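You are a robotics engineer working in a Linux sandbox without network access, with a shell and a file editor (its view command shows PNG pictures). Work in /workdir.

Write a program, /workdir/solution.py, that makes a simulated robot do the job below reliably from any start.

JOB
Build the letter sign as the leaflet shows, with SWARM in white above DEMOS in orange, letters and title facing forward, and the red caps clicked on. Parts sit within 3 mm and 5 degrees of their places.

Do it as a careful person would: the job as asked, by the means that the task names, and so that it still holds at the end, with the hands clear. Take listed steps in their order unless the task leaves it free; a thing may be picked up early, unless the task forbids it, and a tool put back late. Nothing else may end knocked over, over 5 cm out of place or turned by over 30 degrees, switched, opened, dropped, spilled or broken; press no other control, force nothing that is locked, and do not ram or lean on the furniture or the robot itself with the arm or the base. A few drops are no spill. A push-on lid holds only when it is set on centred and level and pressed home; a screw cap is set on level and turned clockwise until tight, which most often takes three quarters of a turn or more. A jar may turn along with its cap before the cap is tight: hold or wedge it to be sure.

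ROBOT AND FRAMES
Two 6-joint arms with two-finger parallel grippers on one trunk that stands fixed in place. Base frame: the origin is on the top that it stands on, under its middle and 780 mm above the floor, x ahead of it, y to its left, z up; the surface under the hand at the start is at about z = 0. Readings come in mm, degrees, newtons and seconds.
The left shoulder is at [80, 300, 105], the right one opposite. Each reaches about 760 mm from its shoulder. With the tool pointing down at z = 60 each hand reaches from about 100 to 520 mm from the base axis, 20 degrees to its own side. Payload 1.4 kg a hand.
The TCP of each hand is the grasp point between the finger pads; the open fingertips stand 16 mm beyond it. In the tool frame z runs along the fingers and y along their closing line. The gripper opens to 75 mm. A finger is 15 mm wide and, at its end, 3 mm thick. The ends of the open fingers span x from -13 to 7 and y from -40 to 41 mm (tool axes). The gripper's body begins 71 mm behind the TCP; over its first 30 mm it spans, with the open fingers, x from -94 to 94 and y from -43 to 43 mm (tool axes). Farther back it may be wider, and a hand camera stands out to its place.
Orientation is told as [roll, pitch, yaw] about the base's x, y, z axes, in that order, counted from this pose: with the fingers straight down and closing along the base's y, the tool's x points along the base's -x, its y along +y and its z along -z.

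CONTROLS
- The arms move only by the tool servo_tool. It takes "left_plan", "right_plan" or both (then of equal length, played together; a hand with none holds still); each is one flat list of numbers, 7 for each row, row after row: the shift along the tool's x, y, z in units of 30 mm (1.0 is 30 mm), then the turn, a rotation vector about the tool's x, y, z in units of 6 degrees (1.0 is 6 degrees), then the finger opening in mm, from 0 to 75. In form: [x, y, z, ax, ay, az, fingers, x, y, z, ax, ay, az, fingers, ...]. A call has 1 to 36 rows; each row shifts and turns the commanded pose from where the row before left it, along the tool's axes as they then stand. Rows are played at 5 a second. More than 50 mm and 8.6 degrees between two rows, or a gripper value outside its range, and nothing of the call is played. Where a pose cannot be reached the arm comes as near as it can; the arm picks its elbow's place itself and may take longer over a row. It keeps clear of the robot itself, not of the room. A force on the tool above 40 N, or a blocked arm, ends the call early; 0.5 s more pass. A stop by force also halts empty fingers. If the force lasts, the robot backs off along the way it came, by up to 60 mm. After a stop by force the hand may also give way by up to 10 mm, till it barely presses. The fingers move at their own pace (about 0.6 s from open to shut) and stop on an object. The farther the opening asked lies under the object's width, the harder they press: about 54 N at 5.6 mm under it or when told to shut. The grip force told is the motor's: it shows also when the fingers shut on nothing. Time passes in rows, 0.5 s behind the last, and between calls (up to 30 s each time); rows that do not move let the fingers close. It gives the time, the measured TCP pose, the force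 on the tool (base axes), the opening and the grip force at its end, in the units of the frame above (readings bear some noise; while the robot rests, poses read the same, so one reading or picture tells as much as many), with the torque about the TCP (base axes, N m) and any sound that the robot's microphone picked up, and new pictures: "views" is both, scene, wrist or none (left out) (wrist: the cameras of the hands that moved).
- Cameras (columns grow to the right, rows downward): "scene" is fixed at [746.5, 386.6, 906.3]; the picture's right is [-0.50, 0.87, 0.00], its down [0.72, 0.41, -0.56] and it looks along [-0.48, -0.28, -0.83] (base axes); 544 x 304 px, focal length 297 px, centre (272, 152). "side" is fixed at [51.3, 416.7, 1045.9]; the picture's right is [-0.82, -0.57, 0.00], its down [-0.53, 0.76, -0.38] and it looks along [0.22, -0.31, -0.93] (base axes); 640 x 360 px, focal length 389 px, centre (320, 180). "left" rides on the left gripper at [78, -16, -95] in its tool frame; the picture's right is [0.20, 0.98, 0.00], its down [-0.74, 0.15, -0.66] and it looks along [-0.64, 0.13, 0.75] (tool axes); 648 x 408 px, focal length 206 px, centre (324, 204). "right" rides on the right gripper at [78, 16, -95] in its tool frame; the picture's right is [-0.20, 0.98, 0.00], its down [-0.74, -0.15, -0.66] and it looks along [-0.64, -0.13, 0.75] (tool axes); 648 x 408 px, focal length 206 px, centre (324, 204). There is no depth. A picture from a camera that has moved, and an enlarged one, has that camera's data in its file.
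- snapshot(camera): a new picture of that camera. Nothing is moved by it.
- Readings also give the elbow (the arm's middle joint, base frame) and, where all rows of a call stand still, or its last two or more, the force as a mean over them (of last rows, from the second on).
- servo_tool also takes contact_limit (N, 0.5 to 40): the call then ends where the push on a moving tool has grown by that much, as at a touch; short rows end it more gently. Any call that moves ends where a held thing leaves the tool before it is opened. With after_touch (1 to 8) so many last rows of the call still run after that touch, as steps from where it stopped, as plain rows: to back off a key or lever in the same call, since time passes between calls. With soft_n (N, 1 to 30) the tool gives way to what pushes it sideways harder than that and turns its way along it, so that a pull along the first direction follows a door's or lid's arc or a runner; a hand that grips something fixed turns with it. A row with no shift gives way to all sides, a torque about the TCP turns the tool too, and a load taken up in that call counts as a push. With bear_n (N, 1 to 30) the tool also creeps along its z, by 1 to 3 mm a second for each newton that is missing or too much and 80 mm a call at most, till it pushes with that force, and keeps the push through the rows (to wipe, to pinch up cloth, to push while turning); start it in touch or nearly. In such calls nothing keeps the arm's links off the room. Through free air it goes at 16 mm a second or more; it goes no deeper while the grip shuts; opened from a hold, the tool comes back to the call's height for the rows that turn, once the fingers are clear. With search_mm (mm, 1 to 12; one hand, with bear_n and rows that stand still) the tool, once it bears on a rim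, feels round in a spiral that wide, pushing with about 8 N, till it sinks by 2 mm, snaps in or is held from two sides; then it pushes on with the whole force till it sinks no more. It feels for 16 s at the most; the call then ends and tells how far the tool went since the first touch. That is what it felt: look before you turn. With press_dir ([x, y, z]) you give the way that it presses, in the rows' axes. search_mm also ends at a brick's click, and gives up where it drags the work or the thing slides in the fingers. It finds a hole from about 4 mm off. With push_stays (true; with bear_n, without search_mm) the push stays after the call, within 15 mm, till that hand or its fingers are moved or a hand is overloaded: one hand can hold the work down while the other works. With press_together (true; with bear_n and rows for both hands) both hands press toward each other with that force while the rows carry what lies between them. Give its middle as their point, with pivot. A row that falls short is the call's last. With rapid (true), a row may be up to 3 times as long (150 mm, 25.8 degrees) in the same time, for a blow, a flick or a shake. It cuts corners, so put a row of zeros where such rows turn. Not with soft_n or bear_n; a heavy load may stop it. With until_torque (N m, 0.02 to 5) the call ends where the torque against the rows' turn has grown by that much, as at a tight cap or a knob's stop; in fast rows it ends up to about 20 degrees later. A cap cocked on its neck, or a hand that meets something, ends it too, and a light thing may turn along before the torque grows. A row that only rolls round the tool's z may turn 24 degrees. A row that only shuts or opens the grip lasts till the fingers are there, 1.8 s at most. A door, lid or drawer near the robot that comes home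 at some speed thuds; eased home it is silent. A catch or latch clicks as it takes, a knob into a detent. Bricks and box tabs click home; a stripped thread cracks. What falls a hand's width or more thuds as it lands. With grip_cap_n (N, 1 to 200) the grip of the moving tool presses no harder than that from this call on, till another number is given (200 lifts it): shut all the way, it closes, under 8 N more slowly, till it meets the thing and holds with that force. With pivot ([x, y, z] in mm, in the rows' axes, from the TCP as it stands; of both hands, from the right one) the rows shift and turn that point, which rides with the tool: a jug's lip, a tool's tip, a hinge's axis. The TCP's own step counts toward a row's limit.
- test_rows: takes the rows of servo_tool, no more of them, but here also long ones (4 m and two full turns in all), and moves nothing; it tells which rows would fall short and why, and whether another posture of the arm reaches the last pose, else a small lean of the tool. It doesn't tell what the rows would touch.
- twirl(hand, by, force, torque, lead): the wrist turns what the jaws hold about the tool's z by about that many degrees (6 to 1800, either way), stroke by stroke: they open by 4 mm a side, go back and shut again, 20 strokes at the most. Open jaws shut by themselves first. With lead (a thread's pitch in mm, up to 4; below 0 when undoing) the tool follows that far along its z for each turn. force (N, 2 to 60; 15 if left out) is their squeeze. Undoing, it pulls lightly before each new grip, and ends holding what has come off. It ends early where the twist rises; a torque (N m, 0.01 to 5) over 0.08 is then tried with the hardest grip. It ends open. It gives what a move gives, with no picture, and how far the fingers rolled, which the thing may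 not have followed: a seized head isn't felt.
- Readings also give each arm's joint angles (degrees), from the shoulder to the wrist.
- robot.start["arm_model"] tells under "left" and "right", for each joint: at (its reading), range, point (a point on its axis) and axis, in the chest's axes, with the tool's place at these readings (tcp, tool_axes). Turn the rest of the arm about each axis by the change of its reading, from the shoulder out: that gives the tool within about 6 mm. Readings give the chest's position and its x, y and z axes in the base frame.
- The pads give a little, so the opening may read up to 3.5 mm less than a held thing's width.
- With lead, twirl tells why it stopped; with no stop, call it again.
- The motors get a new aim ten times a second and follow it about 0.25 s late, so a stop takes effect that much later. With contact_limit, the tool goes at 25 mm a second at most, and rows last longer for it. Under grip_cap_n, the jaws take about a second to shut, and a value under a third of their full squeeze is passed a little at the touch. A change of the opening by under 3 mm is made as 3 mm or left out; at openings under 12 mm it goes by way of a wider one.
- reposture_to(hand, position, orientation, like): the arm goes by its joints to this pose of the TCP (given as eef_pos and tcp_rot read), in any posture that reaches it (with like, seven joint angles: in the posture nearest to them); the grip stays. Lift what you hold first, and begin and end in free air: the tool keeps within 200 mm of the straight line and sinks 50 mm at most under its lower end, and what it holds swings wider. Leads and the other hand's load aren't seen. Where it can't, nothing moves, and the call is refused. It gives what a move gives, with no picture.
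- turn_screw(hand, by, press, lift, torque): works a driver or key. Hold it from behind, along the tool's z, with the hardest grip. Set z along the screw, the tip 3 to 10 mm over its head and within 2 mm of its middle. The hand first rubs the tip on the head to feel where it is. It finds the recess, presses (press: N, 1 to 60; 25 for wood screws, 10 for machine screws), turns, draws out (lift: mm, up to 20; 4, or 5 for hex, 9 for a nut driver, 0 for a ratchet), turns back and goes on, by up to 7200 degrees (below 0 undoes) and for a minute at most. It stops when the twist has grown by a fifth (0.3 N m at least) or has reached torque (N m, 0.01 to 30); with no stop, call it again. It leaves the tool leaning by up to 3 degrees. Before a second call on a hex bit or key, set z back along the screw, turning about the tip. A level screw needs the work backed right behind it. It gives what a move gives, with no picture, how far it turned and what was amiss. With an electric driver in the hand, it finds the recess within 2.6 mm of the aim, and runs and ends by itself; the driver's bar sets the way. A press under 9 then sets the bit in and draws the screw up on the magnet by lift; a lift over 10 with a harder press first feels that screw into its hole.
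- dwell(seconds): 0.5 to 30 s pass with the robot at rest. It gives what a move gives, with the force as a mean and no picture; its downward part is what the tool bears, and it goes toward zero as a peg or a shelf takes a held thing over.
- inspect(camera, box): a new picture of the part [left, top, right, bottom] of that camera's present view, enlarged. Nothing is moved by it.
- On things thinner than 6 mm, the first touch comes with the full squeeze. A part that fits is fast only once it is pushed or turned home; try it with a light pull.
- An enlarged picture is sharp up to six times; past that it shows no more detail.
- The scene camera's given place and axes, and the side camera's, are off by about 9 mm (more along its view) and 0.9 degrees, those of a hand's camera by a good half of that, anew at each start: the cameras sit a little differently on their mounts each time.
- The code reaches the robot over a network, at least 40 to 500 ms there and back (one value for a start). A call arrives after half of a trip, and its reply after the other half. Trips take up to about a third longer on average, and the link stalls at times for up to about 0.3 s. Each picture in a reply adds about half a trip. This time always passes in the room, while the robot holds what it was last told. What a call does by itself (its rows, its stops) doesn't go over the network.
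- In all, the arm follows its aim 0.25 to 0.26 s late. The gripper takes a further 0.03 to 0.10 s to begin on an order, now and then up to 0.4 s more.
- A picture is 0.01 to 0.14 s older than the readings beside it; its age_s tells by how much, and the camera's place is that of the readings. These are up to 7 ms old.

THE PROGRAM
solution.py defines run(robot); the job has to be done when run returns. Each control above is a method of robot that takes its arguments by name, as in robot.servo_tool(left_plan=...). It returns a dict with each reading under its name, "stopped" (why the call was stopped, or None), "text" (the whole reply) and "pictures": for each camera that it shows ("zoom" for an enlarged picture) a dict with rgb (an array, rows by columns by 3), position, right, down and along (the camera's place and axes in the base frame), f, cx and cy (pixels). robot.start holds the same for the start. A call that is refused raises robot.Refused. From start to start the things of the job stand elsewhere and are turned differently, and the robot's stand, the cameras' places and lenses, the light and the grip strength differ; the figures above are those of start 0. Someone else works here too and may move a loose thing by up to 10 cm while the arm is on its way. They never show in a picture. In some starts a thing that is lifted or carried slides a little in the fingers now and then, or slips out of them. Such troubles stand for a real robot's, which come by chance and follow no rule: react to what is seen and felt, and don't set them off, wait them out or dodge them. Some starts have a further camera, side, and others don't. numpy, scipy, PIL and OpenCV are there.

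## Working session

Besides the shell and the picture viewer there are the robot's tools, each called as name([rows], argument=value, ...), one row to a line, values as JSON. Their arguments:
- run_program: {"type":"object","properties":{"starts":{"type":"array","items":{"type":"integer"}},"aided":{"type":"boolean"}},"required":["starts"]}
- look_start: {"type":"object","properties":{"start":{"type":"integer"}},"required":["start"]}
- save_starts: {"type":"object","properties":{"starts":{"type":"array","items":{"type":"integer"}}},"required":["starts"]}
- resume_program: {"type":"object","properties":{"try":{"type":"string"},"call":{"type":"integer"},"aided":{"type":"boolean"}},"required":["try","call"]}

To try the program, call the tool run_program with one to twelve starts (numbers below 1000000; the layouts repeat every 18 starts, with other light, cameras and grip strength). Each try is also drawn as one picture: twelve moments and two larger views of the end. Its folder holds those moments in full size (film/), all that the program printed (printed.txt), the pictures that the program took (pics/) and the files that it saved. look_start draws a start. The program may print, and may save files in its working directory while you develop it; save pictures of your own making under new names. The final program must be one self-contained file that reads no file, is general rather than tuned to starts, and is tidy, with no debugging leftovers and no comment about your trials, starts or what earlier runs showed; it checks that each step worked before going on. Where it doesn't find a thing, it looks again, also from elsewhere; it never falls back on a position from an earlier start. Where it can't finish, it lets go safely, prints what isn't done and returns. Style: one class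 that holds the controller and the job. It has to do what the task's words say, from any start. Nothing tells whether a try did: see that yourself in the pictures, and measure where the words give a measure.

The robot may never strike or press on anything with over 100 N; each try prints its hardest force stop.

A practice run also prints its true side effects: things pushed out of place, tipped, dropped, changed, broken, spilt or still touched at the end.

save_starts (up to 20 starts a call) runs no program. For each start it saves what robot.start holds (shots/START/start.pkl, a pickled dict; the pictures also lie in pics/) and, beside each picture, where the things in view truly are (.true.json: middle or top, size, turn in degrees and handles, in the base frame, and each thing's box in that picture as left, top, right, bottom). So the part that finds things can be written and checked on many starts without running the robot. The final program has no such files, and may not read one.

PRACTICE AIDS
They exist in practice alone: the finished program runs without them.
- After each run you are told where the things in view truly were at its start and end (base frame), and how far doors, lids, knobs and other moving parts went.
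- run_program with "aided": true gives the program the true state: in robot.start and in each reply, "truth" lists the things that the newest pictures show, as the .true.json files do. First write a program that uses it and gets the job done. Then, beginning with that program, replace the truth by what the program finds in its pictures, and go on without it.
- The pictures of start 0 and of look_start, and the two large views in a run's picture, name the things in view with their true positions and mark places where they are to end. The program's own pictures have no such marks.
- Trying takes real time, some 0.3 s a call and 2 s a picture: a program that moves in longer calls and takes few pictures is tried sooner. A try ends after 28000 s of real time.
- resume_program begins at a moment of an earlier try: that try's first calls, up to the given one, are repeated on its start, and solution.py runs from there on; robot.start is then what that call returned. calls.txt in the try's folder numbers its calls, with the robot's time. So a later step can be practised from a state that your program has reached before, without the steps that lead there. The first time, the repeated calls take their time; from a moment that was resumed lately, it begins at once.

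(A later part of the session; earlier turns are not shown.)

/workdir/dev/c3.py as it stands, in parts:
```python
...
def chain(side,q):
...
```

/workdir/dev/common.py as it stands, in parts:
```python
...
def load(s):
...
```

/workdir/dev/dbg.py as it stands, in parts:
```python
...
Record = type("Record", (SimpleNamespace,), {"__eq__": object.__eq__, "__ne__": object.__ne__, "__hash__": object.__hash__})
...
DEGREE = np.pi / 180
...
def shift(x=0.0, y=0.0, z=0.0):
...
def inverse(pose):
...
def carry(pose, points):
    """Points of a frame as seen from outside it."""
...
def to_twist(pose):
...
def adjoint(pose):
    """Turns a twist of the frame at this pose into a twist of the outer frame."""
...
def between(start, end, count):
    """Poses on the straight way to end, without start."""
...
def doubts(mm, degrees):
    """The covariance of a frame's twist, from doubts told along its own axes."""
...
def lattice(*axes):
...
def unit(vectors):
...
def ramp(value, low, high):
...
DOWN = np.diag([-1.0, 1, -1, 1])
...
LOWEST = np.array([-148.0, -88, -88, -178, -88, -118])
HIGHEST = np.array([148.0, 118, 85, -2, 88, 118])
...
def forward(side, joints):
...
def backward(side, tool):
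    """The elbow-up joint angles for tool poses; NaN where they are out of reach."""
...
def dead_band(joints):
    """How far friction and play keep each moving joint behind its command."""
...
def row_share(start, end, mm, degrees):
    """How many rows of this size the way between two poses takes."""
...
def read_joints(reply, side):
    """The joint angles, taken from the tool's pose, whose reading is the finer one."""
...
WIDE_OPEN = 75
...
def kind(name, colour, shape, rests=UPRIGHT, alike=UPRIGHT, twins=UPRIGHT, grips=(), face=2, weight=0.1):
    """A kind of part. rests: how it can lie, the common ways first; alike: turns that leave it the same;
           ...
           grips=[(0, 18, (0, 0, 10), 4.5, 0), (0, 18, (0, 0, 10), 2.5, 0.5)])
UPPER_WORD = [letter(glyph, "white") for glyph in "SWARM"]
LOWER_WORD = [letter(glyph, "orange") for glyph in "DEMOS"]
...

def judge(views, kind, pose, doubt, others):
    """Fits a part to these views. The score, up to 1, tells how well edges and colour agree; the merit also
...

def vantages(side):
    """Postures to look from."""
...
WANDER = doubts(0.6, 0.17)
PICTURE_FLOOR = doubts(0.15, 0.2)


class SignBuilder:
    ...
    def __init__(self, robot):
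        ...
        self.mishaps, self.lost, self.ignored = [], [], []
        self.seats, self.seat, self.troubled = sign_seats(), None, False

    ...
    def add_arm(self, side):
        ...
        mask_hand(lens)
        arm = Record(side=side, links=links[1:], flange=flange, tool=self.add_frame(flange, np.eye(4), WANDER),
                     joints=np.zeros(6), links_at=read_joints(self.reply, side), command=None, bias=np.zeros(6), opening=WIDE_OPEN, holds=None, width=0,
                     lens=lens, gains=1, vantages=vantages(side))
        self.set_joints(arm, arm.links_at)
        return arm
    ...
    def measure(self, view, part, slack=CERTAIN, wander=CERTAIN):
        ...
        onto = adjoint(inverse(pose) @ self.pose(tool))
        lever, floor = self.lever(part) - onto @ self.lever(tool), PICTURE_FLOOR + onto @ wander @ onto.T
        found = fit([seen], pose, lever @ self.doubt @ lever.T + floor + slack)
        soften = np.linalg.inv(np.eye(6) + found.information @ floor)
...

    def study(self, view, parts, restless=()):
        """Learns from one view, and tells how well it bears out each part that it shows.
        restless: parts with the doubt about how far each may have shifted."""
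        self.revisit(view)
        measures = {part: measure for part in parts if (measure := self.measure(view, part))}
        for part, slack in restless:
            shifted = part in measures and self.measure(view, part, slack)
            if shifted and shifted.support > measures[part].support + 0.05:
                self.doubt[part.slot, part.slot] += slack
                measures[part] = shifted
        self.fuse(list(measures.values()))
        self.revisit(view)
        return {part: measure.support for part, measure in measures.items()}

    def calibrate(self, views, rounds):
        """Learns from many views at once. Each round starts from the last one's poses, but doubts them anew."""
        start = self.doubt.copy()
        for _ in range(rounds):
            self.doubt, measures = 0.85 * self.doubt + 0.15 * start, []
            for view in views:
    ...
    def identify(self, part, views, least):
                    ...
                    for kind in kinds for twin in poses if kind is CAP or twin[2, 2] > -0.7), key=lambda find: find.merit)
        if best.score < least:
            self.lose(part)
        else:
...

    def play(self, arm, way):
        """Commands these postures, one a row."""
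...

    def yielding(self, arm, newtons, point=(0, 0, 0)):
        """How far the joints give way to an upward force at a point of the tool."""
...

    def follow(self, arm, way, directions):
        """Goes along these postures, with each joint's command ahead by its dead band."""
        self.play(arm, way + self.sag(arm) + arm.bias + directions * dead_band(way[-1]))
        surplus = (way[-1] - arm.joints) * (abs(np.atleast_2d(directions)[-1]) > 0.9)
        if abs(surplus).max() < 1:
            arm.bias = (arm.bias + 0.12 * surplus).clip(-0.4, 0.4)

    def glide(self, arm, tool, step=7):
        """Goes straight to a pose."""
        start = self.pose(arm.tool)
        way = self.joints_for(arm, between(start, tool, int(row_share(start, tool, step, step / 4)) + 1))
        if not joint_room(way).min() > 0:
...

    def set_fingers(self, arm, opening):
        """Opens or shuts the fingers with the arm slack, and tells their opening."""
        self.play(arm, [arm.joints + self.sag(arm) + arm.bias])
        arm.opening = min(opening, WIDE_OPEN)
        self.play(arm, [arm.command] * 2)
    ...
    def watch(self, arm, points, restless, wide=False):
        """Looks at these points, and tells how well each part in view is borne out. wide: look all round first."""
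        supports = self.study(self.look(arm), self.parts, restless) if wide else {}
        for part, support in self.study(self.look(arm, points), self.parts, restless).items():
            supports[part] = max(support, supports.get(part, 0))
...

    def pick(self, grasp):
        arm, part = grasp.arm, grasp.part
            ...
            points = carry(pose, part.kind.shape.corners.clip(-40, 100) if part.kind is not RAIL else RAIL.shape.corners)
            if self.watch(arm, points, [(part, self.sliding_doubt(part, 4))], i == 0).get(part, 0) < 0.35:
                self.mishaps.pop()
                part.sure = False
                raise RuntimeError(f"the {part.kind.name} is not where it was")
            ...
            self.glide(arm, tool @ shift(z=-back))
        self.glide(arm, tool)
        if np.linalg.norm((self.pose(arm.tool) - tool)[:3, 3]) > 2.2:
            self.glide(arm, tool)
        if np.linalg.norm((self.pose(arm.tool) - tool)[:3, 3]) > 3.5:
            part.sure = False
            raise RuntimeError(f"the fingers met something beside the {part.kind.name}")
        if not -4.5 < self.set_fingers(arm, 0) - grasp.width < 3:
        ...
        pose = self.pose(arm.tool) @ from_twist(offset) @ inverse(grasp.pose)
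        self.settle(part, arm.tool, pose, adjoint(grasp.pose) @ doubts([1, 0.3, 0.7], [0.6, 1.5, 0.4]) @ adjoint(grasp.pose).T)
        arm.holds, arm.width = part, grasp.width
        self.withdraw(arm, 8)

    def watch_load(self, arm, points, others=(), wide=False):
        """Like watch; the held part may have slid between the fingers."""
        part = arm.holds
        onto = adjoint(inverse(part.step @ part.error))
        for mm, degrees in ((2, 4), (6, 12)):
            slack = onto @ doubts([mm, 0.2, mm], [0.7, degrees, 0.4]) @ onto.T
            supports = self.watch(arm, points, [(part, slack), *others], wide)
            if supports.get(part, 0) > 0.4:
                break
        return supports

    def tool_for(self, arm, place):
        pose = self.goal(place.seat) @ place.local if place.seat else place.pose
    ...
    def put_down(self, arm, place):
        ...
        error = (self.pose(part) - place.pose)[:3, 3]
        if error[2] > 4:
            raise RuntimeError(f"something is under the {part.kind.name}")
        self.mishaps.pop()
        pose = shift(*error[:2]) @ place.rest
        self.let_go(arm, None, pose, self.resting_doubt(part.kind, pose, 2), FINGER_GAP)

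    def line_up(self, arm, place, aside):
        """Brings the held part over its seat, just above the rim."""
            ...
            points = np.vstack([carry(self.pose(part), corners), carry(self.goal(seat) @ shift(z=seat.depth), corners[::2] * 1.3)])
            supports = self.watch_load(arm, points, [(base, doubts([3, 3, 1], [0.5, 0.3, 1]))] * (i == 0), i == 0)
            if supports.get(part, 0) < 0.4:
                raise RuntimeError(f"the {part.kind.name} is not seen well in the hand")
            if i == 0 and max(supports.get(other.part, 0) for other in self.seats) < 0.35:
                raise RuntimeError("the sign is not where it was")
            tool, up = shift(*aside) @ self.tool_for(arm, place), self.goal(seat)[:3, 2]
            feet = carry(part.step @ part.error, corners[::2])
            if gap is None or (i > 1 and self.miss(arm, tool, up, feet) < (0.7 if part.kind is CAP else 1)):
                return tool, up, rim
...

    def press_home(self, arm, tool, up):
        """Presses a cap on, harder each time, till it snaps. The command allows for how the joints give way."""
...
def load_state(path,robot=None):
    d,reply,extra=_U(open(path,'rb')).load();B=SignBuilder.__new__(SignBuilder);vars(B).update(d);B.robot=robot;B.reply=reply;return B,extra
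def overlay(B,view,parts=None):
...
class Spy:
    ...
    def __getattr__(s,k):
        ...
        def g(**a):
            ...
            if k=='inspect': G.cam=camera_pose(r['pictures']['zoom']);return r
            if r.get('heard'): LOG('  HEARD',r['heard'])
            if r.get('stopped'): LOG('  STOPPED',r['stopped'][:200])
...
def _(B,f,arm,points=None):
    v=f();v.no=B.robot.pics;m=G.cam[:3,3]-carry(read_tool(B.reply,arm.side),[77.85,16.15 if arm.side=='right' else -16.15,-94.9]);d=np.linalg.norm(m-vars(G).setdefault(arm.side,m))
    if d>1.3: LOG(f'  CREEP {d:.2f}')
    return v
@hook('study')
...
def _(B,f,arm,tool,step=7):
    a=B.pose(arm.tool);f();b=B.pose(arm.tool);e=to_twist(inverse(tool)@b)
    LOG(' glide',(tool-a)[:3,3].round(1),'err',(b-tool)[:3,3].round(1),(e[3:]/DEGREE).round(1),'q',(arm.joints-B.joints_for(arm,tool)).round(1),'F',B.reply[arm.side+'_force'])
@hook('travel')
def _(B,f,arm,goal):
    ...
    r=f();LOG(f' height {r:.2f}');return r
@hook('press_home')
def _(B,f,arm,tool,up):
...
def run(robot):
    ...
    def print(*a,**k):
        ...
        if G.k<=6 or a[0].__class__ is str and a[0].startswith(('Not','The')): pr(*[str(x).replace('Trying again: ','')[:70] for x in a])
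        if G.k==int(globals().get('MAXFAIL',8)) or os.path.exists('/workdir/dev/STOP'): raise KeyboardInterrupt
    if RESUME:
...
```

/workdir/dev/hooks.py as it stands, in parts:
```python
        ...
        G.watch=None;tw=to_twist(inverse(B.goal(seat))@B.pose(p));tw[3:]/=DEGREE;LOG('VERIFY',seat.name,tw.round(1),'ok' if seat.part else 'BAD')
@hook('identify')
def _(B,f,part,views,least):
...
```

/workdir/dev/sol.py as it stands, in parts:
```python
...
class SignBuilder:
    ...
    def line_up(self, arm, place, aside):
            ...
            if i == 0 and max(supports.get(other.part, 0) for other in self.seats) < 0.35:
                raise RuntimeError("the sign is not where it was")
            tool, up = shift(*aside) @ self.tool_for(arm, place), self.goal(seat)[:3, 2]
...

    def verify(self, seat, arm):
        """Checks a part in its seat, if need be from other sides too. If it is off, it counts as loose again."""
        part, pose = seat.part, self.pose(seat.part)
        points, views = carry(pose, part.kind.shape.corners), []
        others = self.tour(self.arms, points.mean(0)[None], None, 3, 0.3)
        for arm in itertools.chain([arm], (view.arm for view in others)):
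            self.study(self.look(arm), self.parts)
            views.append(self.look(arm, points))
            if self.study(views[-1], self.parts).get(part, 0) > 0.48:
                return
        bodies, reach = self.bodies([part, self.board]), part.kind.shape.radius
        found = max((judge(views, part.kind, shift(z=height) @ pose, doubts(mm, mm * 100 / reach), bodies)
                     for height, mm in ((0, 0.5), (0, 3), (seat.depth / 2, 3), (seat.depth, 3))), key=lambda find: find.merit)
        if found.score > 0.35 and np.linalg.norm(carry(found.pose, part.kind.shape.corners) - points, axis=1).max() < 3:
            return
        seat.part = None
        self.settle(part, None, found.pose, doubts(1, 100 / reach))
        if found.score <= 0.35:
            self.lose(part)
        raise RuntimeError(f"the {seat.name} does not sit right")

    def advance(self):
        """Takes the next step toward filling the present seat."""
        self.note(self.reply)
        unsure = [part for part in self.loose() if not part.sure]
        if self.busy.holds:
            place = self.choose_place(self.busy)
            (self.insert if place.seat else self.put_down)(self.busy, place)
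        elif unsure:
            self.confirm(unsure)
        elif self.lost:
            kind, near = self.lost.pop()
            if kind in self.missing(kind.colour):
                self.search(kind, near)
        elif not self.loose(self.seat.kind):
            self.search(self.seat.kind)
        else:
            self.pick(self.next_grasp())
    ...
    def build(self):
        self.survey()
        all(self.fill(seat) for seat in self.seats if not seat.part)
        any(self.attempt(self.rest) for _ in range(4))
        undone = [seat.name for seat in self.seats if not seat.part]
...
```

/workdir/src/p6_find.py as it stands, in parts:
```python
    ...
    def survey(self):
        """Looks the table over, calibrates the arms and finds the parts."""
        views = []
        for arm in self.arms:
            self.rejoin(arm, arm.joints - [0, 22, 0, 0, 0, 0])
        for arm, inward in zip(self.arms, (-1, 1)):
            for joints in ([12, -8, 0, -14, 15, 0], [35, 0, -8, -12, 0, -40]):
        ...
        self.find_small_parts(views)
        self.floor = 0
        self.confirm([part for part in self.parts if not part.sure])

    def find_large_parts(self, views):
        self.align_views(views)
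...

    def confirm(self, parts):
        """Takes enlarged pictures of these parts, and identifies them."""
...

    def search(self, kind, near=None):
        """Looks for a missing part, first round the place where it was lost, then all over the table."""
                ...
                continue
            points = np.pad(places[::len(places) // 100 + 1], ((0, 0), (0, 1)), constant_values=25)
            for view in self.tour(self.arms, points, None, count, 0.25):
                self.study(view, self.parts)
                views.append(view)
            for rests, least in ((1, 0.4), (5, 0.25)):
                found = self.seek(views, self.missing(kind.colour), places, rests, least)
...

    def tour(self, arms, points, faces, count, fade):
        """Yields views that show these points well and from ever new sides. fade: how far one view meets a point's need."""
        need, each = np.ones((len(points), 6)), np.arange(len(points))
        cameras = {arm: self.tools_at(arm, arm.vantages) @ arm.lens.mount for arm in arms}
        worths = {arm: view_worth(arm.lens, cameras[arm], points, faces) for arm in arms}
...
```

```bash
cd /workdir/dev; cp -r ../src ../src_020; cat > /tmp/e.py <<'E'
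import sys;sys.path.insert(0,'/workdir/dev')
from ed import *
# title print
sub(P2,'UPPER_WORD = [','TITLE_PRINT = lattice([0.0], np.arange(17, 23), np.arange(-24, 25))[:, [2, 0, 1]].reshape(6, -1, 3) - [0, 7, 0]\nUPPER_WORD = [')
cut(P4,'def judge(','def vantages(','''def legibility(view, pose, others):
    """How clearly a view shows print where a title at this pose has it: below 0 for a blank face, 0 if hidden."""
    points = carry(pose, TITLE_PRINT)
    shown = in_sight(view, points.reshape(-1, 3), others).reshape(points.shape[:2])[:, 1:-1]
    if unit(points.mean((0, 1)) - view.pose[:3, 3]) @ pose[:3, 1] < 0.2 or shown.mean() < 0.3:
        return 0
    grey = np.log(sample(view.image, pixels(view, carry(inverse(view.pose), points))).sum(2) + 20)
    return (ramp(np.percentile(abs(grey[:, 2:] - grey[:, :-2])[shown], 65), 0.04, 0.14) - 0.4) * shown.mean()


def judge(views, kind, pose, doubt, others):
    """Fits a part to these views. The score, up to 1, tells how well edges and colour agree; the merit also
    grows with the length of the edges that agree, and falls with that of those that don't."""
    sights = [seen for seen in (sight(view, kind.shape, pose, others, 200) for view in views) if seen]
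    if not sights:
        return Record(kind=kind, pose=pose, score=0, merit=-np.inf)
    found = fit(sights, pose, doubt)
    core, support = carry(found.pose, kind.shape.core[:30]), np.concatenate(found.support)
    colour = np.concatenate([likeness(sample(view.image, pixels(view, carry(inverse(view.pose), core))), kind.colour)
                             [in_sight(view, core, others)] for view in views] + [[0]])
    printed = sum(legibility(view, found.pose, others) for view in views) if kind is TITLE else 0
    return Record(kind=kind, pose=found.pose, score=support.mean() * (0.4 + 0.6 * ramp(colour.mean(), 0.1, 0.6)),
                  merit=(support - 0.4).sum() + 200 * printed)


''')
sub(P6,'        if best.score < least:\n','        if best.score < least and best.merit < 40:\n')
# drift
sub(P5,'''        arm = Record(side=side, links=links[1:], flange=flange, tool=self.add_frame(flange, np.eye(4), WANDER),
                     joints=np.zeros(6), links_at=read_joints(self.reply, side), command=None, bias=np.zeros(6), opening=WIDE_OPEN, holds=None, width=0,
                     lens=lens, gains=1, vantages=vantages(side))''','''        arm = Record(side=side, links=links[1:], flange=flange, tool=self.add_frame(flange, np.eye(4), WANDER),
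                     joints=np.zeros(6), links_at=read_joints(self.reply, side),
                     command=None, aim=None, bias=np.zeros(6), lead=np.zeros(3),
                     opening=WIDE_OPEN, holds=None, width=0, lens=lens, gains=1, vantages=vantages(side))''')
cut(P7,'    def play(','    def yielding(','''    def servo(self, arm, rows, **options):
        self.note(self.robot.servo_tool(**{arm.side + "_plan": np.ravel(rows).tolist()}, **options))
        self.snapped |= any(sound in str(self.reply.get("heard")) for sound in ("snap", "click"))
        stopped = self.reply["stopped"]
        if stopped or options:
            self.rejoin(arm, arm.joints)
        if arm.holds and self.reply[arm.side + "_opening"] < arm.width - 6:
            part, arm.holds = arm.holds, None
            self.lose(part)
            raise RuntimeError(f"the {part.kind.name} slipped out of the fingers")
        if stopped and not options:
            raise RuntimeError(stopped)

    def play(self, arm, way):
        """Commands these postures, one a row."""
        rows, way = [], np.clip(way, LOWEST + 0.3, HIGHEST - 0.3)
        for pose in shift(*arm.lead) @ forward(arm.side, way):
            for step in between(arm.aim, pose, int(row_share(arm.aim, pose, 48, 8.3)) + 1):
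                twist, arm.aim = to_twist(inverse(arm.aim) @ step), step
                rows.append([*twist[:3] / 30, *twist[3:] / DEGREE / 6, arm.opening])
        arm.command = way[-1]
        for first in range(0, len(rows), 36):
            self.servo(arm, rows[first:first + 36])

    def rejoin(self, arm, joints):
        """Goes to a posture by its absolute pose, after which the command is known exactly."""
        tool = forward(arm.side, joints)
        self.note(self.robot.reposture_to(
            hand=arm.side, position=tool[:3, 3].tolist(), like=list(self.reply[arm.side + "_joint angles"]),
            orientation=Rotation.from_matrix((tool @ DOWN)[:3, :3]).as_euler("xyz", degrees=True).tolist()))
        arm.command, arm.aim, arm.lead = joints, tool, np.zeros(3)

    def force(self, arm):
        return np.linalg.norm(self.reply[arm.side + "_force"])

''')
cut(P7,'    def follow(','    def glide(','''    def follow(self, arm, way, directions):
        """Goes along these postures, with each joint's command ahead by its dead band.
        What the arm still lacks at the end, in free air, goes into the next commands."""
        self.play(arm, way + self.sag(arm) + arm.bias + directions * dead_band(way[-1]))
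        surplus = (way[-1] - arm.joints) * (abs(np.atleast_2d(directions)[-1]) > 0.9)
        lack = (forward(arm.side, way[-1]) - forward(arm.side, arm.joints))[:3, 3]
        if self.force(arm) < 4.5 and abs(surplus).max() < 2.5:
            arm.bias = (arm.bias + 0.07 * surplus.clip(-0.6, 0.6)).clip(-0.4, 0.4)
            arm.lead = (arm.lead + 0.15 * lack + 0.4 * (lack - lack.clip(-1.8, 1.8)) * [1, 1, lack[2] > 0]).clip(-10, 10)

''')
sub(P7,'''        self.play(arm, [arm.joints + self.sag(arm) + arm.bias])
        arm.opening''','''        self.relax(arm)
        arm.opening''')
sub(P7,'    def set_fingers(','''    def relax(self, arm):
        """Commands the posture that the arm has, so that it presses on nothing."""
        self.play(arm, [arm.joints + self.sag(arm) + arm.bias])

    def set_fingers(''')
sub(P9,'''        self.play(arm, [arm.joints + self.sag(arm) + arm.bias])
        arm.holds = None''','''        self.relax(arm)
        arm.holds = None''')
sub(P5,'self.seats, self.seat, self.troubled = sign_seats(), None, False','self.seats, self.seat, self.troubled, self.snapped = sign_seats(), None, False, False')
# slides, depth floor
sub(P5,'''        lever, floor = self.lever(part) - onto @ self.lever(tool), PICTURE_FLOOR + onto @ wander @ onto.T
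''','''        depth = np.r_[carry(inverse(pose), view.pose[:3, 3]) * SIZE_DOUBT / part.kind.shape.radius, 0, 0, 0]
        lever = self.lever(part) - onto @ self.lever(tool)
        floor = PICTURE_FLOOR + np.outer(depth, depth) + onto @ wander @ onto.T
''')
sub(P5,'PICTURE_FLOOR = doubts(0.15, 0.2)\n','PICTURE_FLOOR = doubts(0.15, 0.2)\nSIZE_DOUBT = 0.5\n')
cut(P5,'    def study(','    def calibrate(','''    def study(self, view, parts, restless=()):
        """Learns from one view, and tells how well it bears out each part that it shows.
        restless: parts that may have moved, each with a guess at the move and the doubt about that guess."""
        self.revisit(view)
        measures, moves = {part: measure for part in parts if (measure := self.measure(view, part))}, {}
        to_beat = {part: measure.support + 0.06 for part, measure in measures.items()}
        for part, guess, slack in restless:
            before, part.error = part.error, part.error @ guess
            moved = part in measures and self.measure(view, part, slack)
            if moved and moved.support > to_beat[part]:
                measures[part], to_beat[part], moves[part] = moved, moved.support, (part.error, slack)
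            part.error = before
        for part, (part.error, slack) in moves.items():
            self.doubt[part.slot, part.slot] += slack
        self.fuse(list(measures.values()))
        self.revisit(view)
        return {part: measure.support for part, measure in measures.items()}

''')
sub(P5,'''        for part, (part.error, slack) in moves.items():
''','''        for part, (error, slack) in moves.items():
            part.error = error
''')
sub(P9,'''        supports = self.study(self.look(arm), self.parts, restless) if wide else {}
''','''        supports = self.study(self.look(arm), [part for part in self.parts if part is not arm.holds], restless) if wide else {}
''')
sub(P9,'[(part, self.sliding_doubt(part, 4))]','[(part, np.eye(4), self.sliding_doubt(part, 4))]')
sub(P9,'[(base, doubts([3, 3, 1], [0.5, 0.3, 1]))]','[(base, np.eye(4), doubts([3, 3, 1], [0.5, 0.3, 1]))]')
cut(P9,'    def watch_load(','    def tool_for(','''    def watch_load(self, arm, points, others=(), wide=False):
        """Like watch; the held part may have slid down between the fingers, or been pushed round in them."""
        part = arm.holds
        onto, down = adjoint(inverse(part.step @ part.error)), -self.pose(part)[2, :3]
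        for slides, mm, degrees in (((3, 6.5), 1.2, 2.5), ((0, 10), 5, 12)):
            slack = onto @ doubts([mm, 0.2, mm], [0.5, degrees, 0.4]) @ onto.T
            supports = self.watch(arm, points, [(part, shift(*down * slide), slack) for slide in slides] + list(others), wide)
            if supports.get(part, 0) > (0.5 if part.kind.colour == "red" else 0.38):
                break
        return supports

''')
sub(P9,"if supports.get(part, 0) < 0.4:\n                raise RuntimeError(f\"the {part.kind.name} is not seen well","if supports.get(part, 0) < 0.33:\n                raise RuntimeError(f\"the {part.kind.name} is not seen well")
sub(P9,'''        self.glide(arm, tool)
        if np.linalg.norm((self.pose(arm.tool) - tool)[:3, 3]) > 2.2:
            self.glide(arm, tool)
        if np.linalg.norm((self.pose(arm.tool) - tool)[:3, 3]) > 3.5:
            part.sure = False
''','''        for near in (2.2, 2.2, 4):
            self.glide(arm, tool)
            if np.linalg.norm((self.pose(arm.tool) - tool)[:3, 3]) < near:
                break
        else:
            part.sure = False
''')
sub(P9,'''        if error[2] > 4:
            raise RuntimeError(f"something is under the {part.kind.name}")
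        self.mishaps.pop()
        pose = shift(*error[:2]) @ place.rest
''','''        if error[2] > 8 and len(self.mishaps) < 4:
            raise RuntimeError(f"something is under the {part.kind.name}")
        self.mishaps.pop()
        pose, part.sure = shift(*error[:2]) @ place.rest, error[2] < 4
''')
sub(P9,'def line_up(self, arm, place, aside):','def line_up(self, arm, place):')
sub(P9,'shift(*aside) @ self.tool_for(arm, place), ','self.tool_for(arm, place), ')
sub(P9,'(0.7 if part.kind is CAP else 1)','0.9')
cut(P9,'    def press_home(','        self.mishaps.pop()\n        self.let_go(arm, seat.on.part','''    def feel_in(self, arm, tool, up):
        """Bears on the seat's rim and feels round till the held part sinks in. Gives the tool's pose over the place found."""
        self.relax(arm)
        self.servo(arm, [0] * 6 + [arm.opening], bear_n=10, search_mm=4, press_dir=(-up @ tool[:3, :3]).tolist())
        aside = (self.pose(arm.tool) - tool)[:3, 3]
        return shift(*aside - up * (aside @ up)) @ tool

    def press_home(self, arm, tool, up):
        """Presses a cap on, harder each time, till it snaps. The command allows for how the joints give way."""
        joints = self.joints_for(arm, tool)
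        for newtons in (7, 16, 24, 31, 38):
            if self.snapped or abs(self.height_over(arm, tool, up)) > 4.5 or self.force(arm) > 30:
                break
            self.play(arm, np.linspace(arm.command, joints + self.yielding(arm, -newtons), 5)[1:])
        self.play(arm, np.linspace(arm.command, joints, 5)[1:])
        if self.snapped or abs(self.height_over(arm, tool, up)) > 4.5:
            return self.snapped
        self.glide(arm, shift(*up * 7) @ self.pose(arm.tool))
        return self.height_over(arm, tool, up) < 2

    def enter(self, arm, tool, up, rim):
        """Lowers the held part into its seat, and tells whether it went home."""
        self.snapped = False
        for height in ([rim - 9] if rim > 14 else []) + [-1.5]:
            limit = max(height, 0) + min(3.5, rim / 2)
            self.glide(arm, shift(*up * height) @ tool, 4)
            if self.height_over(arm, tool, up) > limit and arm.holds.kind is not RAIL:
                tool = self.feel_in(arm, tool, up)
            if self.height_over(arm, tool, up) > limit and not self.snapped:
                return False
        return arm.holds.kind is not CAP or self.press_home(arm, tool, up)

    def insert(self, arm, place):
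        """Puts the held part into its seat, lets go and checks it."""
        part, seat, tool = arm.holds, place.seat, self.tool_for(arm, place)
        self.mishaps.append((arm, tool))
        up = self.goal(seat)[:3, 2]
        self.travel(arm, self.joints_for(arm, shift(*up * self.way_out(arm, tool, up, seat.depth - place.local[2, 3] + 12)) @ tool))
        for _ in range(3):
            tool, up, rim = self.line_up(arm, place)
            if self.enter(arm, tool, up, rim):
                break
            self.glide(arm, shift(*up * (rim + 14)) @ tool)
            self.doubt[part.slot, part.slot] += self.grip_doubt(part, 1, 1.5)
        else:
            raise RuntimeError(f"the {seat.name} does not go in")
''')
sub(P9,'''        onto, down = adjoint(inverse(part.step @ part.error)), -self.pose(part)[2, :3]
''','''        down = -self.pose(part)[2, :3]
''')
sub(P9,'''            slack = onto @ doubts([mm, 0.2, mm], [0.5, degrees, 0.4]) @ onto.T
''','''            slack = self.grip_doubt(part, mm, degrees)
''')
sub(P9,'''        self.settle(part, arm.tool, pose, adjoint(grasp.pose) @ doubts([1, 0.3, 0.7], [0.6, 1.5, 0.4]) @ adjoint(grasp.pose).T)
''','''        self.settle(part, arm.tool, pose, 0)
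        self.doubt[part.slot, part.slot] = self.grip_doubt(part, 0.8, 1.2)
''')
sub(P9,'    def pick(self','''    def grip_doubt(self, part, mm, degrees):
        """The doubt about a held part that may have moved by this much along the pads."""
        onto = adjoint(inverse(part.step @ part.error))
        return onto @ doubts([mm, 0.3, mm], [0.6, degrees, 0.4]) @ onto.T

    def pick(self''')
sub(H,"@hook('press_home')","""@hook('feel_in')
def _(B,f,arm,tool,up):
    r=f();LOG(' FELT aside',(r-tool)[:3,3].round(1),'z',round((B.pose(arm.tool)-tool)[2,3],1),'F',B.reply[arm.side+'_force']);return r
@hook('press_home')""")
sub(H,"            if r.get('heard')","            if a.get('search_mm'): LOG('  SEARCHED',r[[k for k in a if k.endswith('_plan')][0][:-5]+'_force'],[l[:260] for l in r['text'].split('\\n') if not l.startswith(('right_','chest','left_','truth','time'))])\n            if r.get('heard')")
sub(H,"return B,extra","""B.snapped=False
    for a in B.arms:
        if not hasattr(a,'aim'): a.aim=forward(a.side,a.command);a.lead=np.zeros(3)
    return B,extra""")
sub(H,"B.reply=reply;B.snapped","B.reply=reply;B.snapped")
sub(H,"'F',B.reply[arm.side+'_force'])\n@hook('travel')","'F',B.reply[arm.side+'_force'],'lead',arm.lead.round(1))\n@hook('travel')")
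sub(H,"""    if d>1.3: LOG(f'  CREEP {d:.2f}')\n""","")
E
python3 /tmp/e.py && ./mk.sh 99; grep -n "SEAT" ../runs/020_start1/log.txt | sed -n 6,12p
cat > t13.py <<'E'
from dbg import *
import json,glob
for s,ns in ((4,(37,41,72)),(8,(39,52,63)),(7,(31,62)),(1,(43,63,70)),(3,(41,62)),(9,(35,52,65)),(0,(34,56,81)),(2,(38,64,73))):
    d=f'/workdir/runs/020_start{s}/';B,_=load_state(d+'state1.pkl');t=B.loose(TITLE)[0];P=B.pose(t)
    fs=sorted(glob.glob(d+'pics/*zoom*.png'));out=[]
    if len(fs)>900 or s==2: continue
    for n in ns:
        j=json.load(open(fs[n-1][:-4]+'.json'));j['rgb']=cv2.imread(fs[n-1])[...,::-1];best=[]
        for arm in B.arms:
            told=arm.lens.mount;q=backward(arm.side,camera_pose(j)@inverse(told))
            if np.isnan(q).any(): continue
            v=open_view(j,arm=arm,joints=q,mount=arm.lens.mount,opening=75);mask_hand(v);B.revisit(v)
            f=judge([v],TITLE,P,doubts(5,1),B.bodies([t,B.board]));best.append((f.score,v,f.pose))
        sc,v,p=max(best,key=lambda x:x[0]);row=[]
        for tw in TITLE.twins:
            pts=carry(p@tw,TITLE_PRINT);g=np.log(sample(v.image,pixels(v,carry(inverse(v.pose),pts))).sum(2)+20)
            l=legibility(v,p@tw,B.bodies([t,B.board]));row.append(f'{np.percentile(abs(g[:,2:]-g[:,:-2]),65):.3f}' if l else '-')
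        out.append(f'{sc:.2f}:'+'/'.join(row))
    print(s,out)
E
python3 t13.py
```

```text
241:[282 346s] SEAT 6 lower left cap cpu 43
274:[309 379s] SEAT 7 upper left cap cpu 45
312:[340 413s] SEAT 8 lower right cap cpu 47
575:[530 576s] SEAT 9 upper right cap cpu 56
630:[573 617s] SEAT 10 white S cpu 58
659:[597 648s] SEAT 11 white W cpu 59
708:[654 731s] SEAT 12 white A cpu 64
4 ['0.87:-/0.380/0.040/-', '0.85:-/0.490/0.040/-', '0.88:-/0.417/0.047/-']
8 ['0.24:0.013/-/-/0.021', '0.36:0.137/-/-/0.024', '0.70:0.502/-/-/0.020']
7 ['0.54:-/0.087/0.109/-', '0.36:0.330/-/-/0.057']
1 ['0.23:0.051/-/-/0.044', '0.37:-/0.036/0.047/-', '0.39:-/0.059/0.057/-']
3 ['0.81:-/0.014/0.017/-', '0.46:0.382/-/-/0.035']
9 ['0.19:-/0.036/0.007/-', '0.26:-/0.031/0.038/-', '0.64:0.329/-/-/0.048']
0 ['0.63:-/0.068/0.071/-', '0.69:0.703/-/-/0.038', '0.34:-/0.031/0.031/-']Traceback (most recent call last):
  File "/workdir/dev/t13.py", line 4, in <module>
    d=f'/workdir/runs/020_start{s}/';B,_=load_state(d+'state1.pkl');t=B.loose(TITLE)[0];P=B.pose(t)
                                                                      ~~~~~~~~~~~~~~^^^
IndexError: list index out of range
```

```bash
cd /workdir/dev; cat > /tmp/e.py <<'E'
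import sys;sys.path.insert(0,'/workdir/dev')
from ed import *
sub(P4,'65), 0.04, 0.14)','65), 0.1, 0.25)')
# tour only with free hands
sub(P6,'''    def tour(self, arms, points, faces, count, fade):
        """Yields views that show these points well and from ever new sides. fade: how far one view meets a point's need."""
''','''    def tour(self, arms, points, faces, count, fade):
        """Yields views that show these points well and from ever new sides. fade: how far one view meets a point's need."""
        arms = [arm for arm in arms if not arm.holds]
''')
cut(P6,'    def confirm(','    def search(','''    def close_ups(self, parts):
        """Takes up to three enlarged pictures of each of these parts."""
        poses = np.array([self.pose(part) for part in parts])
        middles = np.array([carry(pose, part.kind.shape.middle) for part, pose in zip(parts, poses)])
        faces = np.array([pose[:3, part.kind.face] for part, pose in zip(parts, poses)])
        albums = [[] for _ in parts]
        for view in self.tour(self.arms, middles, faces, len(parts) + 2, 0.75):
            self.study(view, self.parts)
            for part, album, gain in zip(parts, albums, view.gains):
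                if gain > 0.04 and len(album) < 3:
                    album.append(self.look(view.arm, carry(self.pose(part), part.kind.shape.corners)))
                    self.study(album[-1], self.parts)
        return albums

    def confirm(self, parts):
        for part, album in zip(parts, self.close_ups(parts)):
            self.identify(part, album, 0.3)

    def sweep(self, places, count):
        """Views of the table at these places."""
        points, views = np.pad(places[::len(places) // 100 + 1], ((0, 0), (0, 1)), constant_values=25), []
        for view in self.tour(self.arms, points, None, count, 0.25):
            self.study(view, self.parts)
            views.append(view)
        return views

    def find_sign(self):
        """Finds the base anew, with all that is on it."""
        base, group = self.seats[0].part, [seat.part for seat in self.seats if seat.part]
        before, places = self.pose(base), self.tiles(80)
        places = places[np.linalg.norm(places - before[:2, 3], axis=1) < 140]
        self.parts, self.floor = [part for part in self.parts if part not in group], 150
        try:
            views = self.sweep(places, 6)
            found = self.seek(views, [BASE], places, 1, 0.12)
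        finally:
            self.parts, self.floor = [part for part in self.parts if part.kind is not BASE] + group, 0
        if not found:
            raise RuntimeError("the sign is not in sight")
        self.lay_down(base, max(self.pose(found[0]) @ BASE.twins, key=lambda pose: pose[:3, 0] @ before[:3, 0]), 3)
        for view in views * 2:
            self.study(view, self.parts)
        base.sure = True

''')
sub(P6,'''            points = np.pad(places[::len(places) // 100 + 1], ((0, 0), (0, 1)), constant_values=25)
            for view in self.tour(self.arms, points, None, count, 0.25):
                self.study(view, self.parts)
                views.append(view)
''','''            views += self.sweep(places, count)
''')
sub(P6,'''        views = []
        for arm in self.arms:
            self.rejoin(arm, arm.joints - [0, 22, 0, 0, 0, 0])
''','''        views, self.parts, self.board, self.floor = [], [], None, 125
        for arm in self.arms:
            arm.gains = 1
            if arm.command is None:
                self.rejoin(arm, arm.joints - [0, 22, 0, 0, 0, 0])
''')
sub(P6,'''        self.floor = 0
        self.confirm([part for part in self.parts if not part.sure])
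''','''        self.floor = 0
        self.confirm([part for part in self.parts if not part.sure])
        self.lost = [(kind, None) for colour in COLOURS for kind in self.missing(colour)] + self.lost
''')
sub(P9,'''                raise RuntimeError("the sign is not where it was")''','''                base.sure = False
                raise RuntimeError("the sign is not where it was")''')
cut(P9,'    def verify(','    def advance(','''    def verify(self, seat, arm):
        """Looks at a part in its seat, if need be from other sides too."""
        points, views = carry(self.pose(seat.part), seat.kind.shape.corners), []
        others = self.tour(self.arms, points.mean(0)[None], None, 3, 0.3)
        for arm in itertools.chain([arm], (view.arm for view in others)):
            self.study(self.look(arm), self.parts)
            views.append(self.look(arm, points))
            if self.study(views[-1], self.parts).get(seat.part, 0) > 0.48:
                return
        if not self.sits_right(seat, views):
            raise RuntimeError(f"the {seat.name} does not sit right")

    def sits_right(self, seat, views, twins=()):
        """Whether these views show a part in its seat, rather than beside it, on its rim or as one of these twins.
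        If they don't, the part counts as loose again."""
        part, kind, pose = seat.part, seat.kind, self.pose(seat.part)
        guesses = [(pose, 0.5)] + [(pose @ twin, 0.5) for twin in twins] + [(shift(z=seat.depth * i / 2) @ pose, 3) for i in range(3)]
        finds = [judge(views, kind, guess, doubts(mm, mm * 100 / kind.shape.radius), self.bodies([part, self.board]))
                 for guess, mm in guesses]
        found = max(finds, key=lambda find: find.merit + (find is finds[0]) * (8 + abs(find.merit) / 4))
        seen = found.score > 0.33 or found.merit > 0
        if seen and np.linalg.norm(carry(found.pose, kind.shape.corners) - carry(pose, kind.shape.corners), axis=1).max() < 3:
            return True
        seat.part = None
        self.settle(part, None, found.pose, doubts(1, 100 / kind.shape.radius))
        if not seen:
            self.lose(part)
        return False

    def review(self):
        """Checks that the letters and the title of the finished sign are still in their seats, facing forward."""
        seats = [seat for seat in self.seats if seat.part and seat.kind.face == 1]
        for seat, album in zip(seats, self.close_ups([seat.part for seat in seats])):
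            if album and not self.sits_right(seat, album, seat.kind.twins[1:3 - len(seat.kind.alike)]):
                print(f"The {seat.name} has to be put in again.")

''')
cut(P9,'    def advance(','        elif unsure:','''    def advance(self):
        """Takes the next step toward filling the present seat."""
        self.note(self.reply)
        unsure, loaded = [part for part in self.loose() if not part.sure], self.loaded()
        if not self.seats[0].part.sure:
            self.find_sign()
        elif loaded:
            place = self.choose_place(loaded)
            (self.insert if place.seat else self.put_down)(loaded, place)
''')
sub(P9,'    def advance(','''    def loaded(self):
        return next((arm for arm in self.arms if arm.holds), None)

    def advance(''')
sub(P9,'''        if self.busy.holds:
            self.put_down(self.busy, self.choose_place(self.busy))
''','''        if loaded := self.loaded():
            self.put_down(loaded, self.choose_place(loaded))
''')
sub(P9,'''        self.survey()
        all(self.fill(seat) for seat in self.seats if not seat.part)
''','''        surveyed = any(self.attempt(self.survey) for _ in range(3))
        for _ in range(3 * surveyed):
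            if not all(self.fill(seat) for seat in self.seats if not seat.part):
                break
            if self.attempt(self.review) and all(seat.part for seat in self.seats):
                break
''')
sub(H,"@hook('identify')","""@hook('sits_right')
def _(B,f,seat,views,twins=()):
    J=[];global judge;j=judge
    def judge(*x):
        J.append(j(*x));return J[-1]
    try: r=f()
    finally: judge=j
    LOG('SITS',seat.name,r,[v.no for v in views],' '.join(f'{x.merit:.0f}/{x.score:.2f}' for x in J));return r
@hook('identify')""")
E
python3 /tmp/e.py && ./mk.sh 10 /workdir/runs/020_start1/state8.pkl; sed -n '/def choose_place/,/^$/p' ../src/p8_plan.py | head -5; grep -n "def search" -A22 ../src/p6_find.py
```

```text
    def choose_place(self, arm):
        """Where the hand best lets go of what it holds."""
        grasp = Record(poses=inverse(arm.holds.step @ arm.holds.error)[None], widths=np.array([arm.width]), costs=np.zeros(1))
        offers = [(np.inf, None)]
        for detours in (False, True):
229:    def search(self, kind, near=None):
230-        """Looks for a missing part, first round the place where it was lost, then all over the table."""
231-        views, count_before = [], self.missing(kind.colour).count(kind)
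232-        for reach, count, margin in ((140, 4, 60), (280, 5, 60), (None, 12, 25), (None, 12, 80))[2 * (near is None):]:
233-            places = self.tiles(margin)
234-            if reach:
235-                places = places[np.linalg.norm(places - near[:2], axis=1) < reach]
236-            if not len(places):
237-                continue
238-            views += self.sweep(places, count)
239-            for rests, least in ((1, 0.4), (5, 0.25)):
240-                found = self.seek(views, self.missing(kind.colour), places, rests, least)
241-                if found:
242-                    lost = list(self.lost)
243-                    self.confirm(found)
244-                    self.lost = lost
245-                if self.missing(kind.colour).count(kind) < count_before:
246-                    return
247-        raise RuntimeError(f"no {kind.name} is in sight")
248-
249-    def loose(self, kind=None):
250-        return [part for part in self.parts if part.parent is None and (part.kind is kind if kind else part.kind not in (BOARD, BASE))]
251-
```

resume_program(try="020_start1", call=340, aided=true)

```text
start 1: the program ran to its end; ended at 1170 s after 451 calls; force stops 0; side effects: none; picture: runs/021_start1/film.png
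truly, at the start (base frame, mm): sign base middle [281.0, 182.0, 28.0], turned -90.0 degrees; title block middle [208.0, -53.0, 20.0], turned -162.0 degrees; letter rail middle [394.0, 182.0, 14.0], turned -90.0 degrees; letter rail middle [463.0, 182.0, 14.0], turned -90.0 degrees; square riser middle [457.0, -68.0, 55.0], turned -90.0 degrees; square riser middle [457.0, -143.0, 55.0], turned -90.0 degrees; sign letter s middle [291.0, -97.0, 32.0], turned 65.0 degrees; sign letter w middle [317.0, 512.0, 32.0], turned -90.0 degrees; sign letter a middle [419.0, -91.0, 32.0], turned -89.0 degrees; sign letter r middle [252.0, 427.0, 32.0], turned -90.0 degrees; sign letter m middle [396.0, 503.0, 32.0], turned -124.0 degrees; sign letter d middle [317.0, 427.0, 32.0], turned -90.0 degrees; sign letter e middle [215.0, -149.0, 32.0], turned 33.0 degrees; sign letter m middle [252.0, 512.0, 32.0], turned -90.0 degrees; sign letter o middle [373.0, -139.0, 32.0], turned -113.0 degrees; sign letter s middle [382.0, 427.0, 32.0], turned -90.0 degrees
truly, at the end (base frame, mm): sign base middle [281.0, 182.0, 28.0], turned -90.0 degrees; title block middle [231.0, 182.0, 26.0], turned -90.0 degrees; letter rail middle [318.0, 182.0, 90.0], turned -90.0 degrees; letter rail middle [263.0, 183.0, 30.0], turned 90.0 degrees; square riser middle [319.0, 21.0, 61.0], turned -90.0 degrees; square riser middle [319.0, 343.0, 61.0], turned 90.0 degrees; sign letter s middle [266.0, 303.0, 50.0], turned -70.0 degrees; sign letter w middle [317.0, 512.0, 32.0], turned -90.0 degrees; sign letter a middle [419.0, -91.0, 32.0], turned -89.0 degrees; sign letter r middle [252.0, 427.0, 32.0], turned -90.0 degrees; sign letter m middle [396.0, 503.0, 32.0], turned -124.0 degrees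; sign letter d middle [317.0, 427.0, 32.0], turned -90.0 degrees; sign letter e middle [215.0, -149.0, 32.0], turned 33.0 degrees; sign letter m middle [252.0, 512.0, 32.0], turned -90.0 degrees; sign letter o middle [373.0, -139.0, 32.0], turned -113.0 degrees; sign letter s middle [382.0, 427.0, 32.0], turned -90.0 degrees
the white S does not sit right
no white S is in sight
no white S is in sight
no white S is in sight
no white S is in sight
no white S is in sight
```

```bash
cd /workdir; awk '/SEAT 8/,/SEARCH w/' runs/021_start1/log.txt | grep -v -E 'miss|travel' | cut -c1-300 | sed -E 's/ tool \[.*//; s/ q \[[^]]*\]//' | head -120
```

```text
[0 414s] SEAT 8 lower right cap cpu 1
[0 414s] GRASP lower right cap cap@[436 403  15] yaw-10 tilt0 left cost 1.4 w18.0 lean 0 at [ 0.  0. 24.]
[2 417s]  see#1 f206 cap 0.85 d [-0.2  0.5  0.7 -0.1  0.1 -0. ]
[3 417s]  see#2 f500 cap 0.80 d [-0.  -0.2  0.   0.1 -0.   0. ]
[4 419s]  glide [  1.1  -0.5 -24.6] err [0.7 0.9 0.6] [-0.  -0.  -0.1] F [1.1, -0.7, 1.0] lead [ 0.1 -0.2 -0.3]
[6 421s]  fingers 0 -> 16.9 51.3
[7 422s]  glide [ 0.  0. 16.] err [-0.4 -0.  -1.7] [ 0.1 -0.1 -0. ] F [-0.4, 0.1, -0.9] lead [ 0.1 -0.2  0. ]
[7 422s] PLACE lower right cap [268.  19.  38.] tilt 0 lean 0
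[9 429s]  see#3 f206 cap -1.00 d [-0. -0.  0. -0. -0. -0.]
[10 429s]  see#4 f460 cap 0.74 d [-0.5 -0.2 -0.3  0.1  0.4 -0. ]
[11 430s]  glide [ 1.7 -3.3 -6.3] err [-0.3 -0.1 -0.3] [ 0.  0. -0.] F [0.2, -0.3, 1.4] lead [ 0.4 -0.9  0.5]
[12 430s]  see#5 f453 cap 0.74 d [-0.1  0.  -0.1  0.1  0.2 -0. ]
[13 432s]  glide [ 0.4  0.4 -3.1] err [-0.5 -0.2  0.4] [-0.  0.  0.] F [-0.3, 0.2, 0.0] lead [ 0.5 -0.8  0.4]
[14 432s]  see#6 f450 cap 0.79 d [-0.   0.1 -0.1  0.1  0.  -0. ]
[15 434s]  glide [  0.5   0.3 -18.2] err [-0.1 -0.1  2.3] [-0.4 -0.   0. ] F [-1.3, -0.6, 4.8] lead [ 0.5 -0.8  0.4]
[15 434s]  height 0.85
[15 434s]  height 0.85
[15 434s]  height 0.85
[16 435s]  height 0.10
[17 435s]   HEARD snap
[18 438s]  pressed True [-0.3  0.  -0.5]
[21 440s]  fingers 24.0 -> 23.8 0.0
[22 442s]  glide [ 0.1 -0.  27. ] err [-0.8  0.6 -1.9] [0.3 0.1 0.1] F [0.6, -0.7, -1.0] lead [ 0.6 -0.9  0.7]
[23 442s]  see#7 f206 cap 0.80 d [ 0.5 -0.8 -0.  -0.1  0.3 -0. ]
[24 442s]  see#8 f501 cap 0.78 d [-0.   0.1 -0.  -0.1 -0.4  0.1]
[24 442s] VERIFY lower right cap [ 0.4  0.1  0.  -0.1 -0.1  0.1] ok
[24 442s] SEAT 9 upper right cap cpu 2
[24 442s] GRASP upper right cap cap@[467 499  15] yaw-3 tilt0 left cost 3.1 w18.0 lean 6 at [ 0. -1. 24.]
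[26 447s]  see#9 f206 cap 0.77 d [-0.4  0.2  0.2  0.   0.2 -0.1]
[27 447s]  see#10 f512 cap 0.77 d [ 0.1  0.2 -0.1  0.  -0.1  0.4]
[28 449s]  glide [ -0.6   4.4 -29.8] err [ 0.8 -0.1  1.2] [ 0.2  0.1 -0.1] F [-0.7, -0.2, 1.9] lead [ 0.4 -0.8  0.2]
[30 451s]  fingers 0 -> 17.0 51.7
[31 452s]  glide [ 0.  0. 16.] err [0.3 0.2 0.8] [0.1 0.  0. ] F [1.9, 0.9, -0.2] lead [ 0.3 -0.8  0.1]
[31 452s] PLACE upper right cap [324.  19.  99.] tilt 0 lean 6
[33 458s]  see#11 f206 cap -1.00 d [ 0. -0.  0.  0. -0. -0.]
[34 458s]  see#12 f462 cap 0.73 d [ 0.2  0.1  0.1  0.   0.  -0. ]
[35 460s]  glide [ 1.3 -1.4 -7.7] err [-0.3 -0.5 -0. ] [-0.2  0.   0. ] F [-0.3, -0.3, 0.6] lead [ 0.5 -0.9  0.3]
[36 460s]  see#13 f457 cap 0.77 d [ 0.   0.  -0.  -0.   0.2  0. ]
[37 461s]  glide [ 0.3  0.7 -3.5] err [-0.8  0.3 -1.8] [-0.1 -0.2 -0. ] F [-0.2, 0.0, -0.4] lead [ 0.6 -1.   0.6]
[38 461s]  see#14 f452 cap 0.77 d [-0.   0.  -0.   0.   0.1  0. ]
[39 463s]  glide [  0.5  -0.3 -16.3] err [-0.1 -1.9  2.4] [0.2 0.6 0.1] F [-0.1, 0.7, 2.2] lead [ 0.6 -0.6  0.2]
[39 463s]  height 1.06
[39 463s]  height 1.06
[39 463s]  height 1.06
[40 464s]  height -0.33
[41 466s]  height -1.45
[42 466s]   HEARD snap
[43 468s]  pressed True [-0.4 -0.3 -0.7]
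[46 471s]  fingers 24.0 -> 23.9 0.1
[47 472s]  glide [ 1.   2.7 26.8] err [-1.5 -0.6 -1.6] [-0.2 -0.1 -0.1] F [-0.9, 0.6, -0.5] lead [ 0.8 -0.5  0.5]
[48 472s]  see#15 f206 cap 0.80 d [0.6 0.1 0.2 0.  0.3 0. ]
[49 472s]  see#16 f504 cap 0.84 d [ 0.1 -0.  -0.1  0.  -0.2  0.1]
[49 472s] VERIFY upper right cap [ 0.2  0.  -0.   0.   0.   0.2] ok
[49 472s] SEAT 10 white S cpu 3
[49 472s] GRASP white S wS@[ 297 -100   33] yaw65 tilt0 left cost 7.2 w21.8 lean 12 at [ 2. -0. 54.]
[51 479s]  see#17 f206 wS 0.39 d [-0.5  0.5  0.8  0.1  0.  -0. ]
[52 479s]  see#18 f539 wS 0.57 d [-0.2  0.1  0.   0.1  0.3 -0.1]
[53 480s]  glide [ 1.7 -5.4 -2.5] err [ 0.7 -0.1 -2.2] [ 0.3  0.3 -0.3] F [-1.2, 1.3, 0.0] lead [ 1.5 -1.8  1.3]
[54 480s]  see#19 f516 wS 0.67 d [ 0.1  0.5  0.1  0.   0.2 -0. ]
[55 482s]  glide [ -3.2  -3.7 -20.2] err [ 0.2 -0.6  0.5] [ 0.1 -0.2 -0.2] F [1.7, -2.4, -0.2] lead [ 1.4 -1.7  1.3]
[57 484s]  fingers 0 -> 21.6 51.3
[58 485s]  glide [ 0.  0. 12.] err [ 0.1 -0.6 -0.4] [-0.2 -0.2  0. ] F [-1.9, 2.2, -1.6] lead [ 1.4 -1.6  1.4]
[58 485s] PLACE white S [323. 296.  91.] tilt 3 lean 13
[60 493s]  see#20 f206 wS -1.00 d [-0.  0. -0. -0.  0.  0.]
[61 493s]  see#21 f486 wS 0.45 d [ 0.9 -0.6 -0.1 -0.4 -0.7  0.4]
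[62 495s]  glide [  0.8   1.5 -21.7] err [1.3 0.3 3.4] [ 0.5 -0.  -0.3] F [0.5, 0.4, 1.8] lead [ 1.3 -1.5  0.5]
[63 495s]  see#22 f486 wS 0.54 d [ 3.3  0.3 -8.6  0.4 -3.1  0.3]
[64 496s]  glide [-2.  -0.8  1.7] err [0.2 0.2 0.1] [-0.1 -0.2  0.2] F [-2.3, 0.4, -2.0] lead [ 1.3 -1.5  0.5]
[65 496s]  see#23 f492 wS 0.63 d [-7.2 -0.5 -4.8 -0.2  6.4  0.2]
[66 498s]  glide [-0.1  0.5  3.8] err [ 0.6 -0.2 -0.6] [-0.1 -0.5 -0. ] F [0.3, -0.6, -0.5] lead [ 1.2 -1.5  0.6]
[67 498s]  see#24 f514 wS 0.59 d [ 0.2  0.1  0.3  0.  -0.1 -0. ]
[68 499s]  glide [-1.1  0.1  2.4] err [ 0.3 -0.1  0.5] [ 0.  0. -0.] F [0.9, -0.5, -0.9] lead [ 1.1 -1.5  0.5]
[69 499s]  see#25 f516 wS 0.65 d [-1.4  0.7 -1.5  0.4  0.8 -0.5]
[70 500s]  glide [-0.3 -0.3 -0.9] err [-0.5 -0.6 -0.5] [-0.3 -0.   0.2] F [-0.8, 0.5, -1.0] lead [ 1.2 -1.4  0.6]
[71 500s]  see#26 f519 wS 0.63 d [-0.4  0.1 -0.7 -0.  -0.  -0.3]
[72 502s]  glide [ 0.3 -0.1 -9.3] err [1.  0.1 3.2] [ 0.1 -0.1  0.2] F [1.6, 0.2, 2.9] lead [ 1.  -1.4  0.1]
[72 502s]  height 1.75
[72 502s]  height 1.75
[75 504s]  fingers 27.8 -> 28.0 0.0
[76 505s]  glide [-0.9 -2.4 14.8] err [-0.5 -1.4 -1. ] [-0.1  0.   0.1] F [-0.3, -0.2, -1.1] lead [ 1.1 -1.2  0.2]
[77 505s]  see#27 f206 wS 0.20 d [-0.  -0.1  0.5 -0.   0.   0. ]
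[78 505s]  see#28 f545 wS 0.17 d [ 0.1 -0.1 -0.2  0.  -0.   0. ]
[81 508s]  see#30 f206 wS 0.10 d [-0.1 -0.3  0.8 -0.1 -0.  -0.1]
[82 508s]  see#31 f508 wS 0.07 d [-0.  0.  0. -0. -0. -0.]
[85 511s]  see#33 f206 wS 0.15 d [-0.1 -0.4 -0.2 -0.   0.   0. ]
[86 511s]  see#34 f396 wS 0.21 d [-0.   0.1  0.1  0.  -0.   0.1]
[89 513s]  see#36 f206 wS 0.08 d [ 0.3  0.3  0.4  0.1 -0.2 -0. ]
[90 513s]  see#37 f526 wS 0.09 d [ 0.1 -0.1  0.   0.1  0.  -0. ]
[90 513s] SITS white S False [28, 31, 34, 37] -236/0.09 -221/0.11 -225/0.11 -240/0.09
[90 513s] VERIFY white S [ 0.6 -0.9 -0.   1.4 -0.1 -1.2] BAD
[90 513s] PRINT Trying again: the white S does not sit right
[90 513s] SEARCH white S [322.37 295.35  90.15]
```

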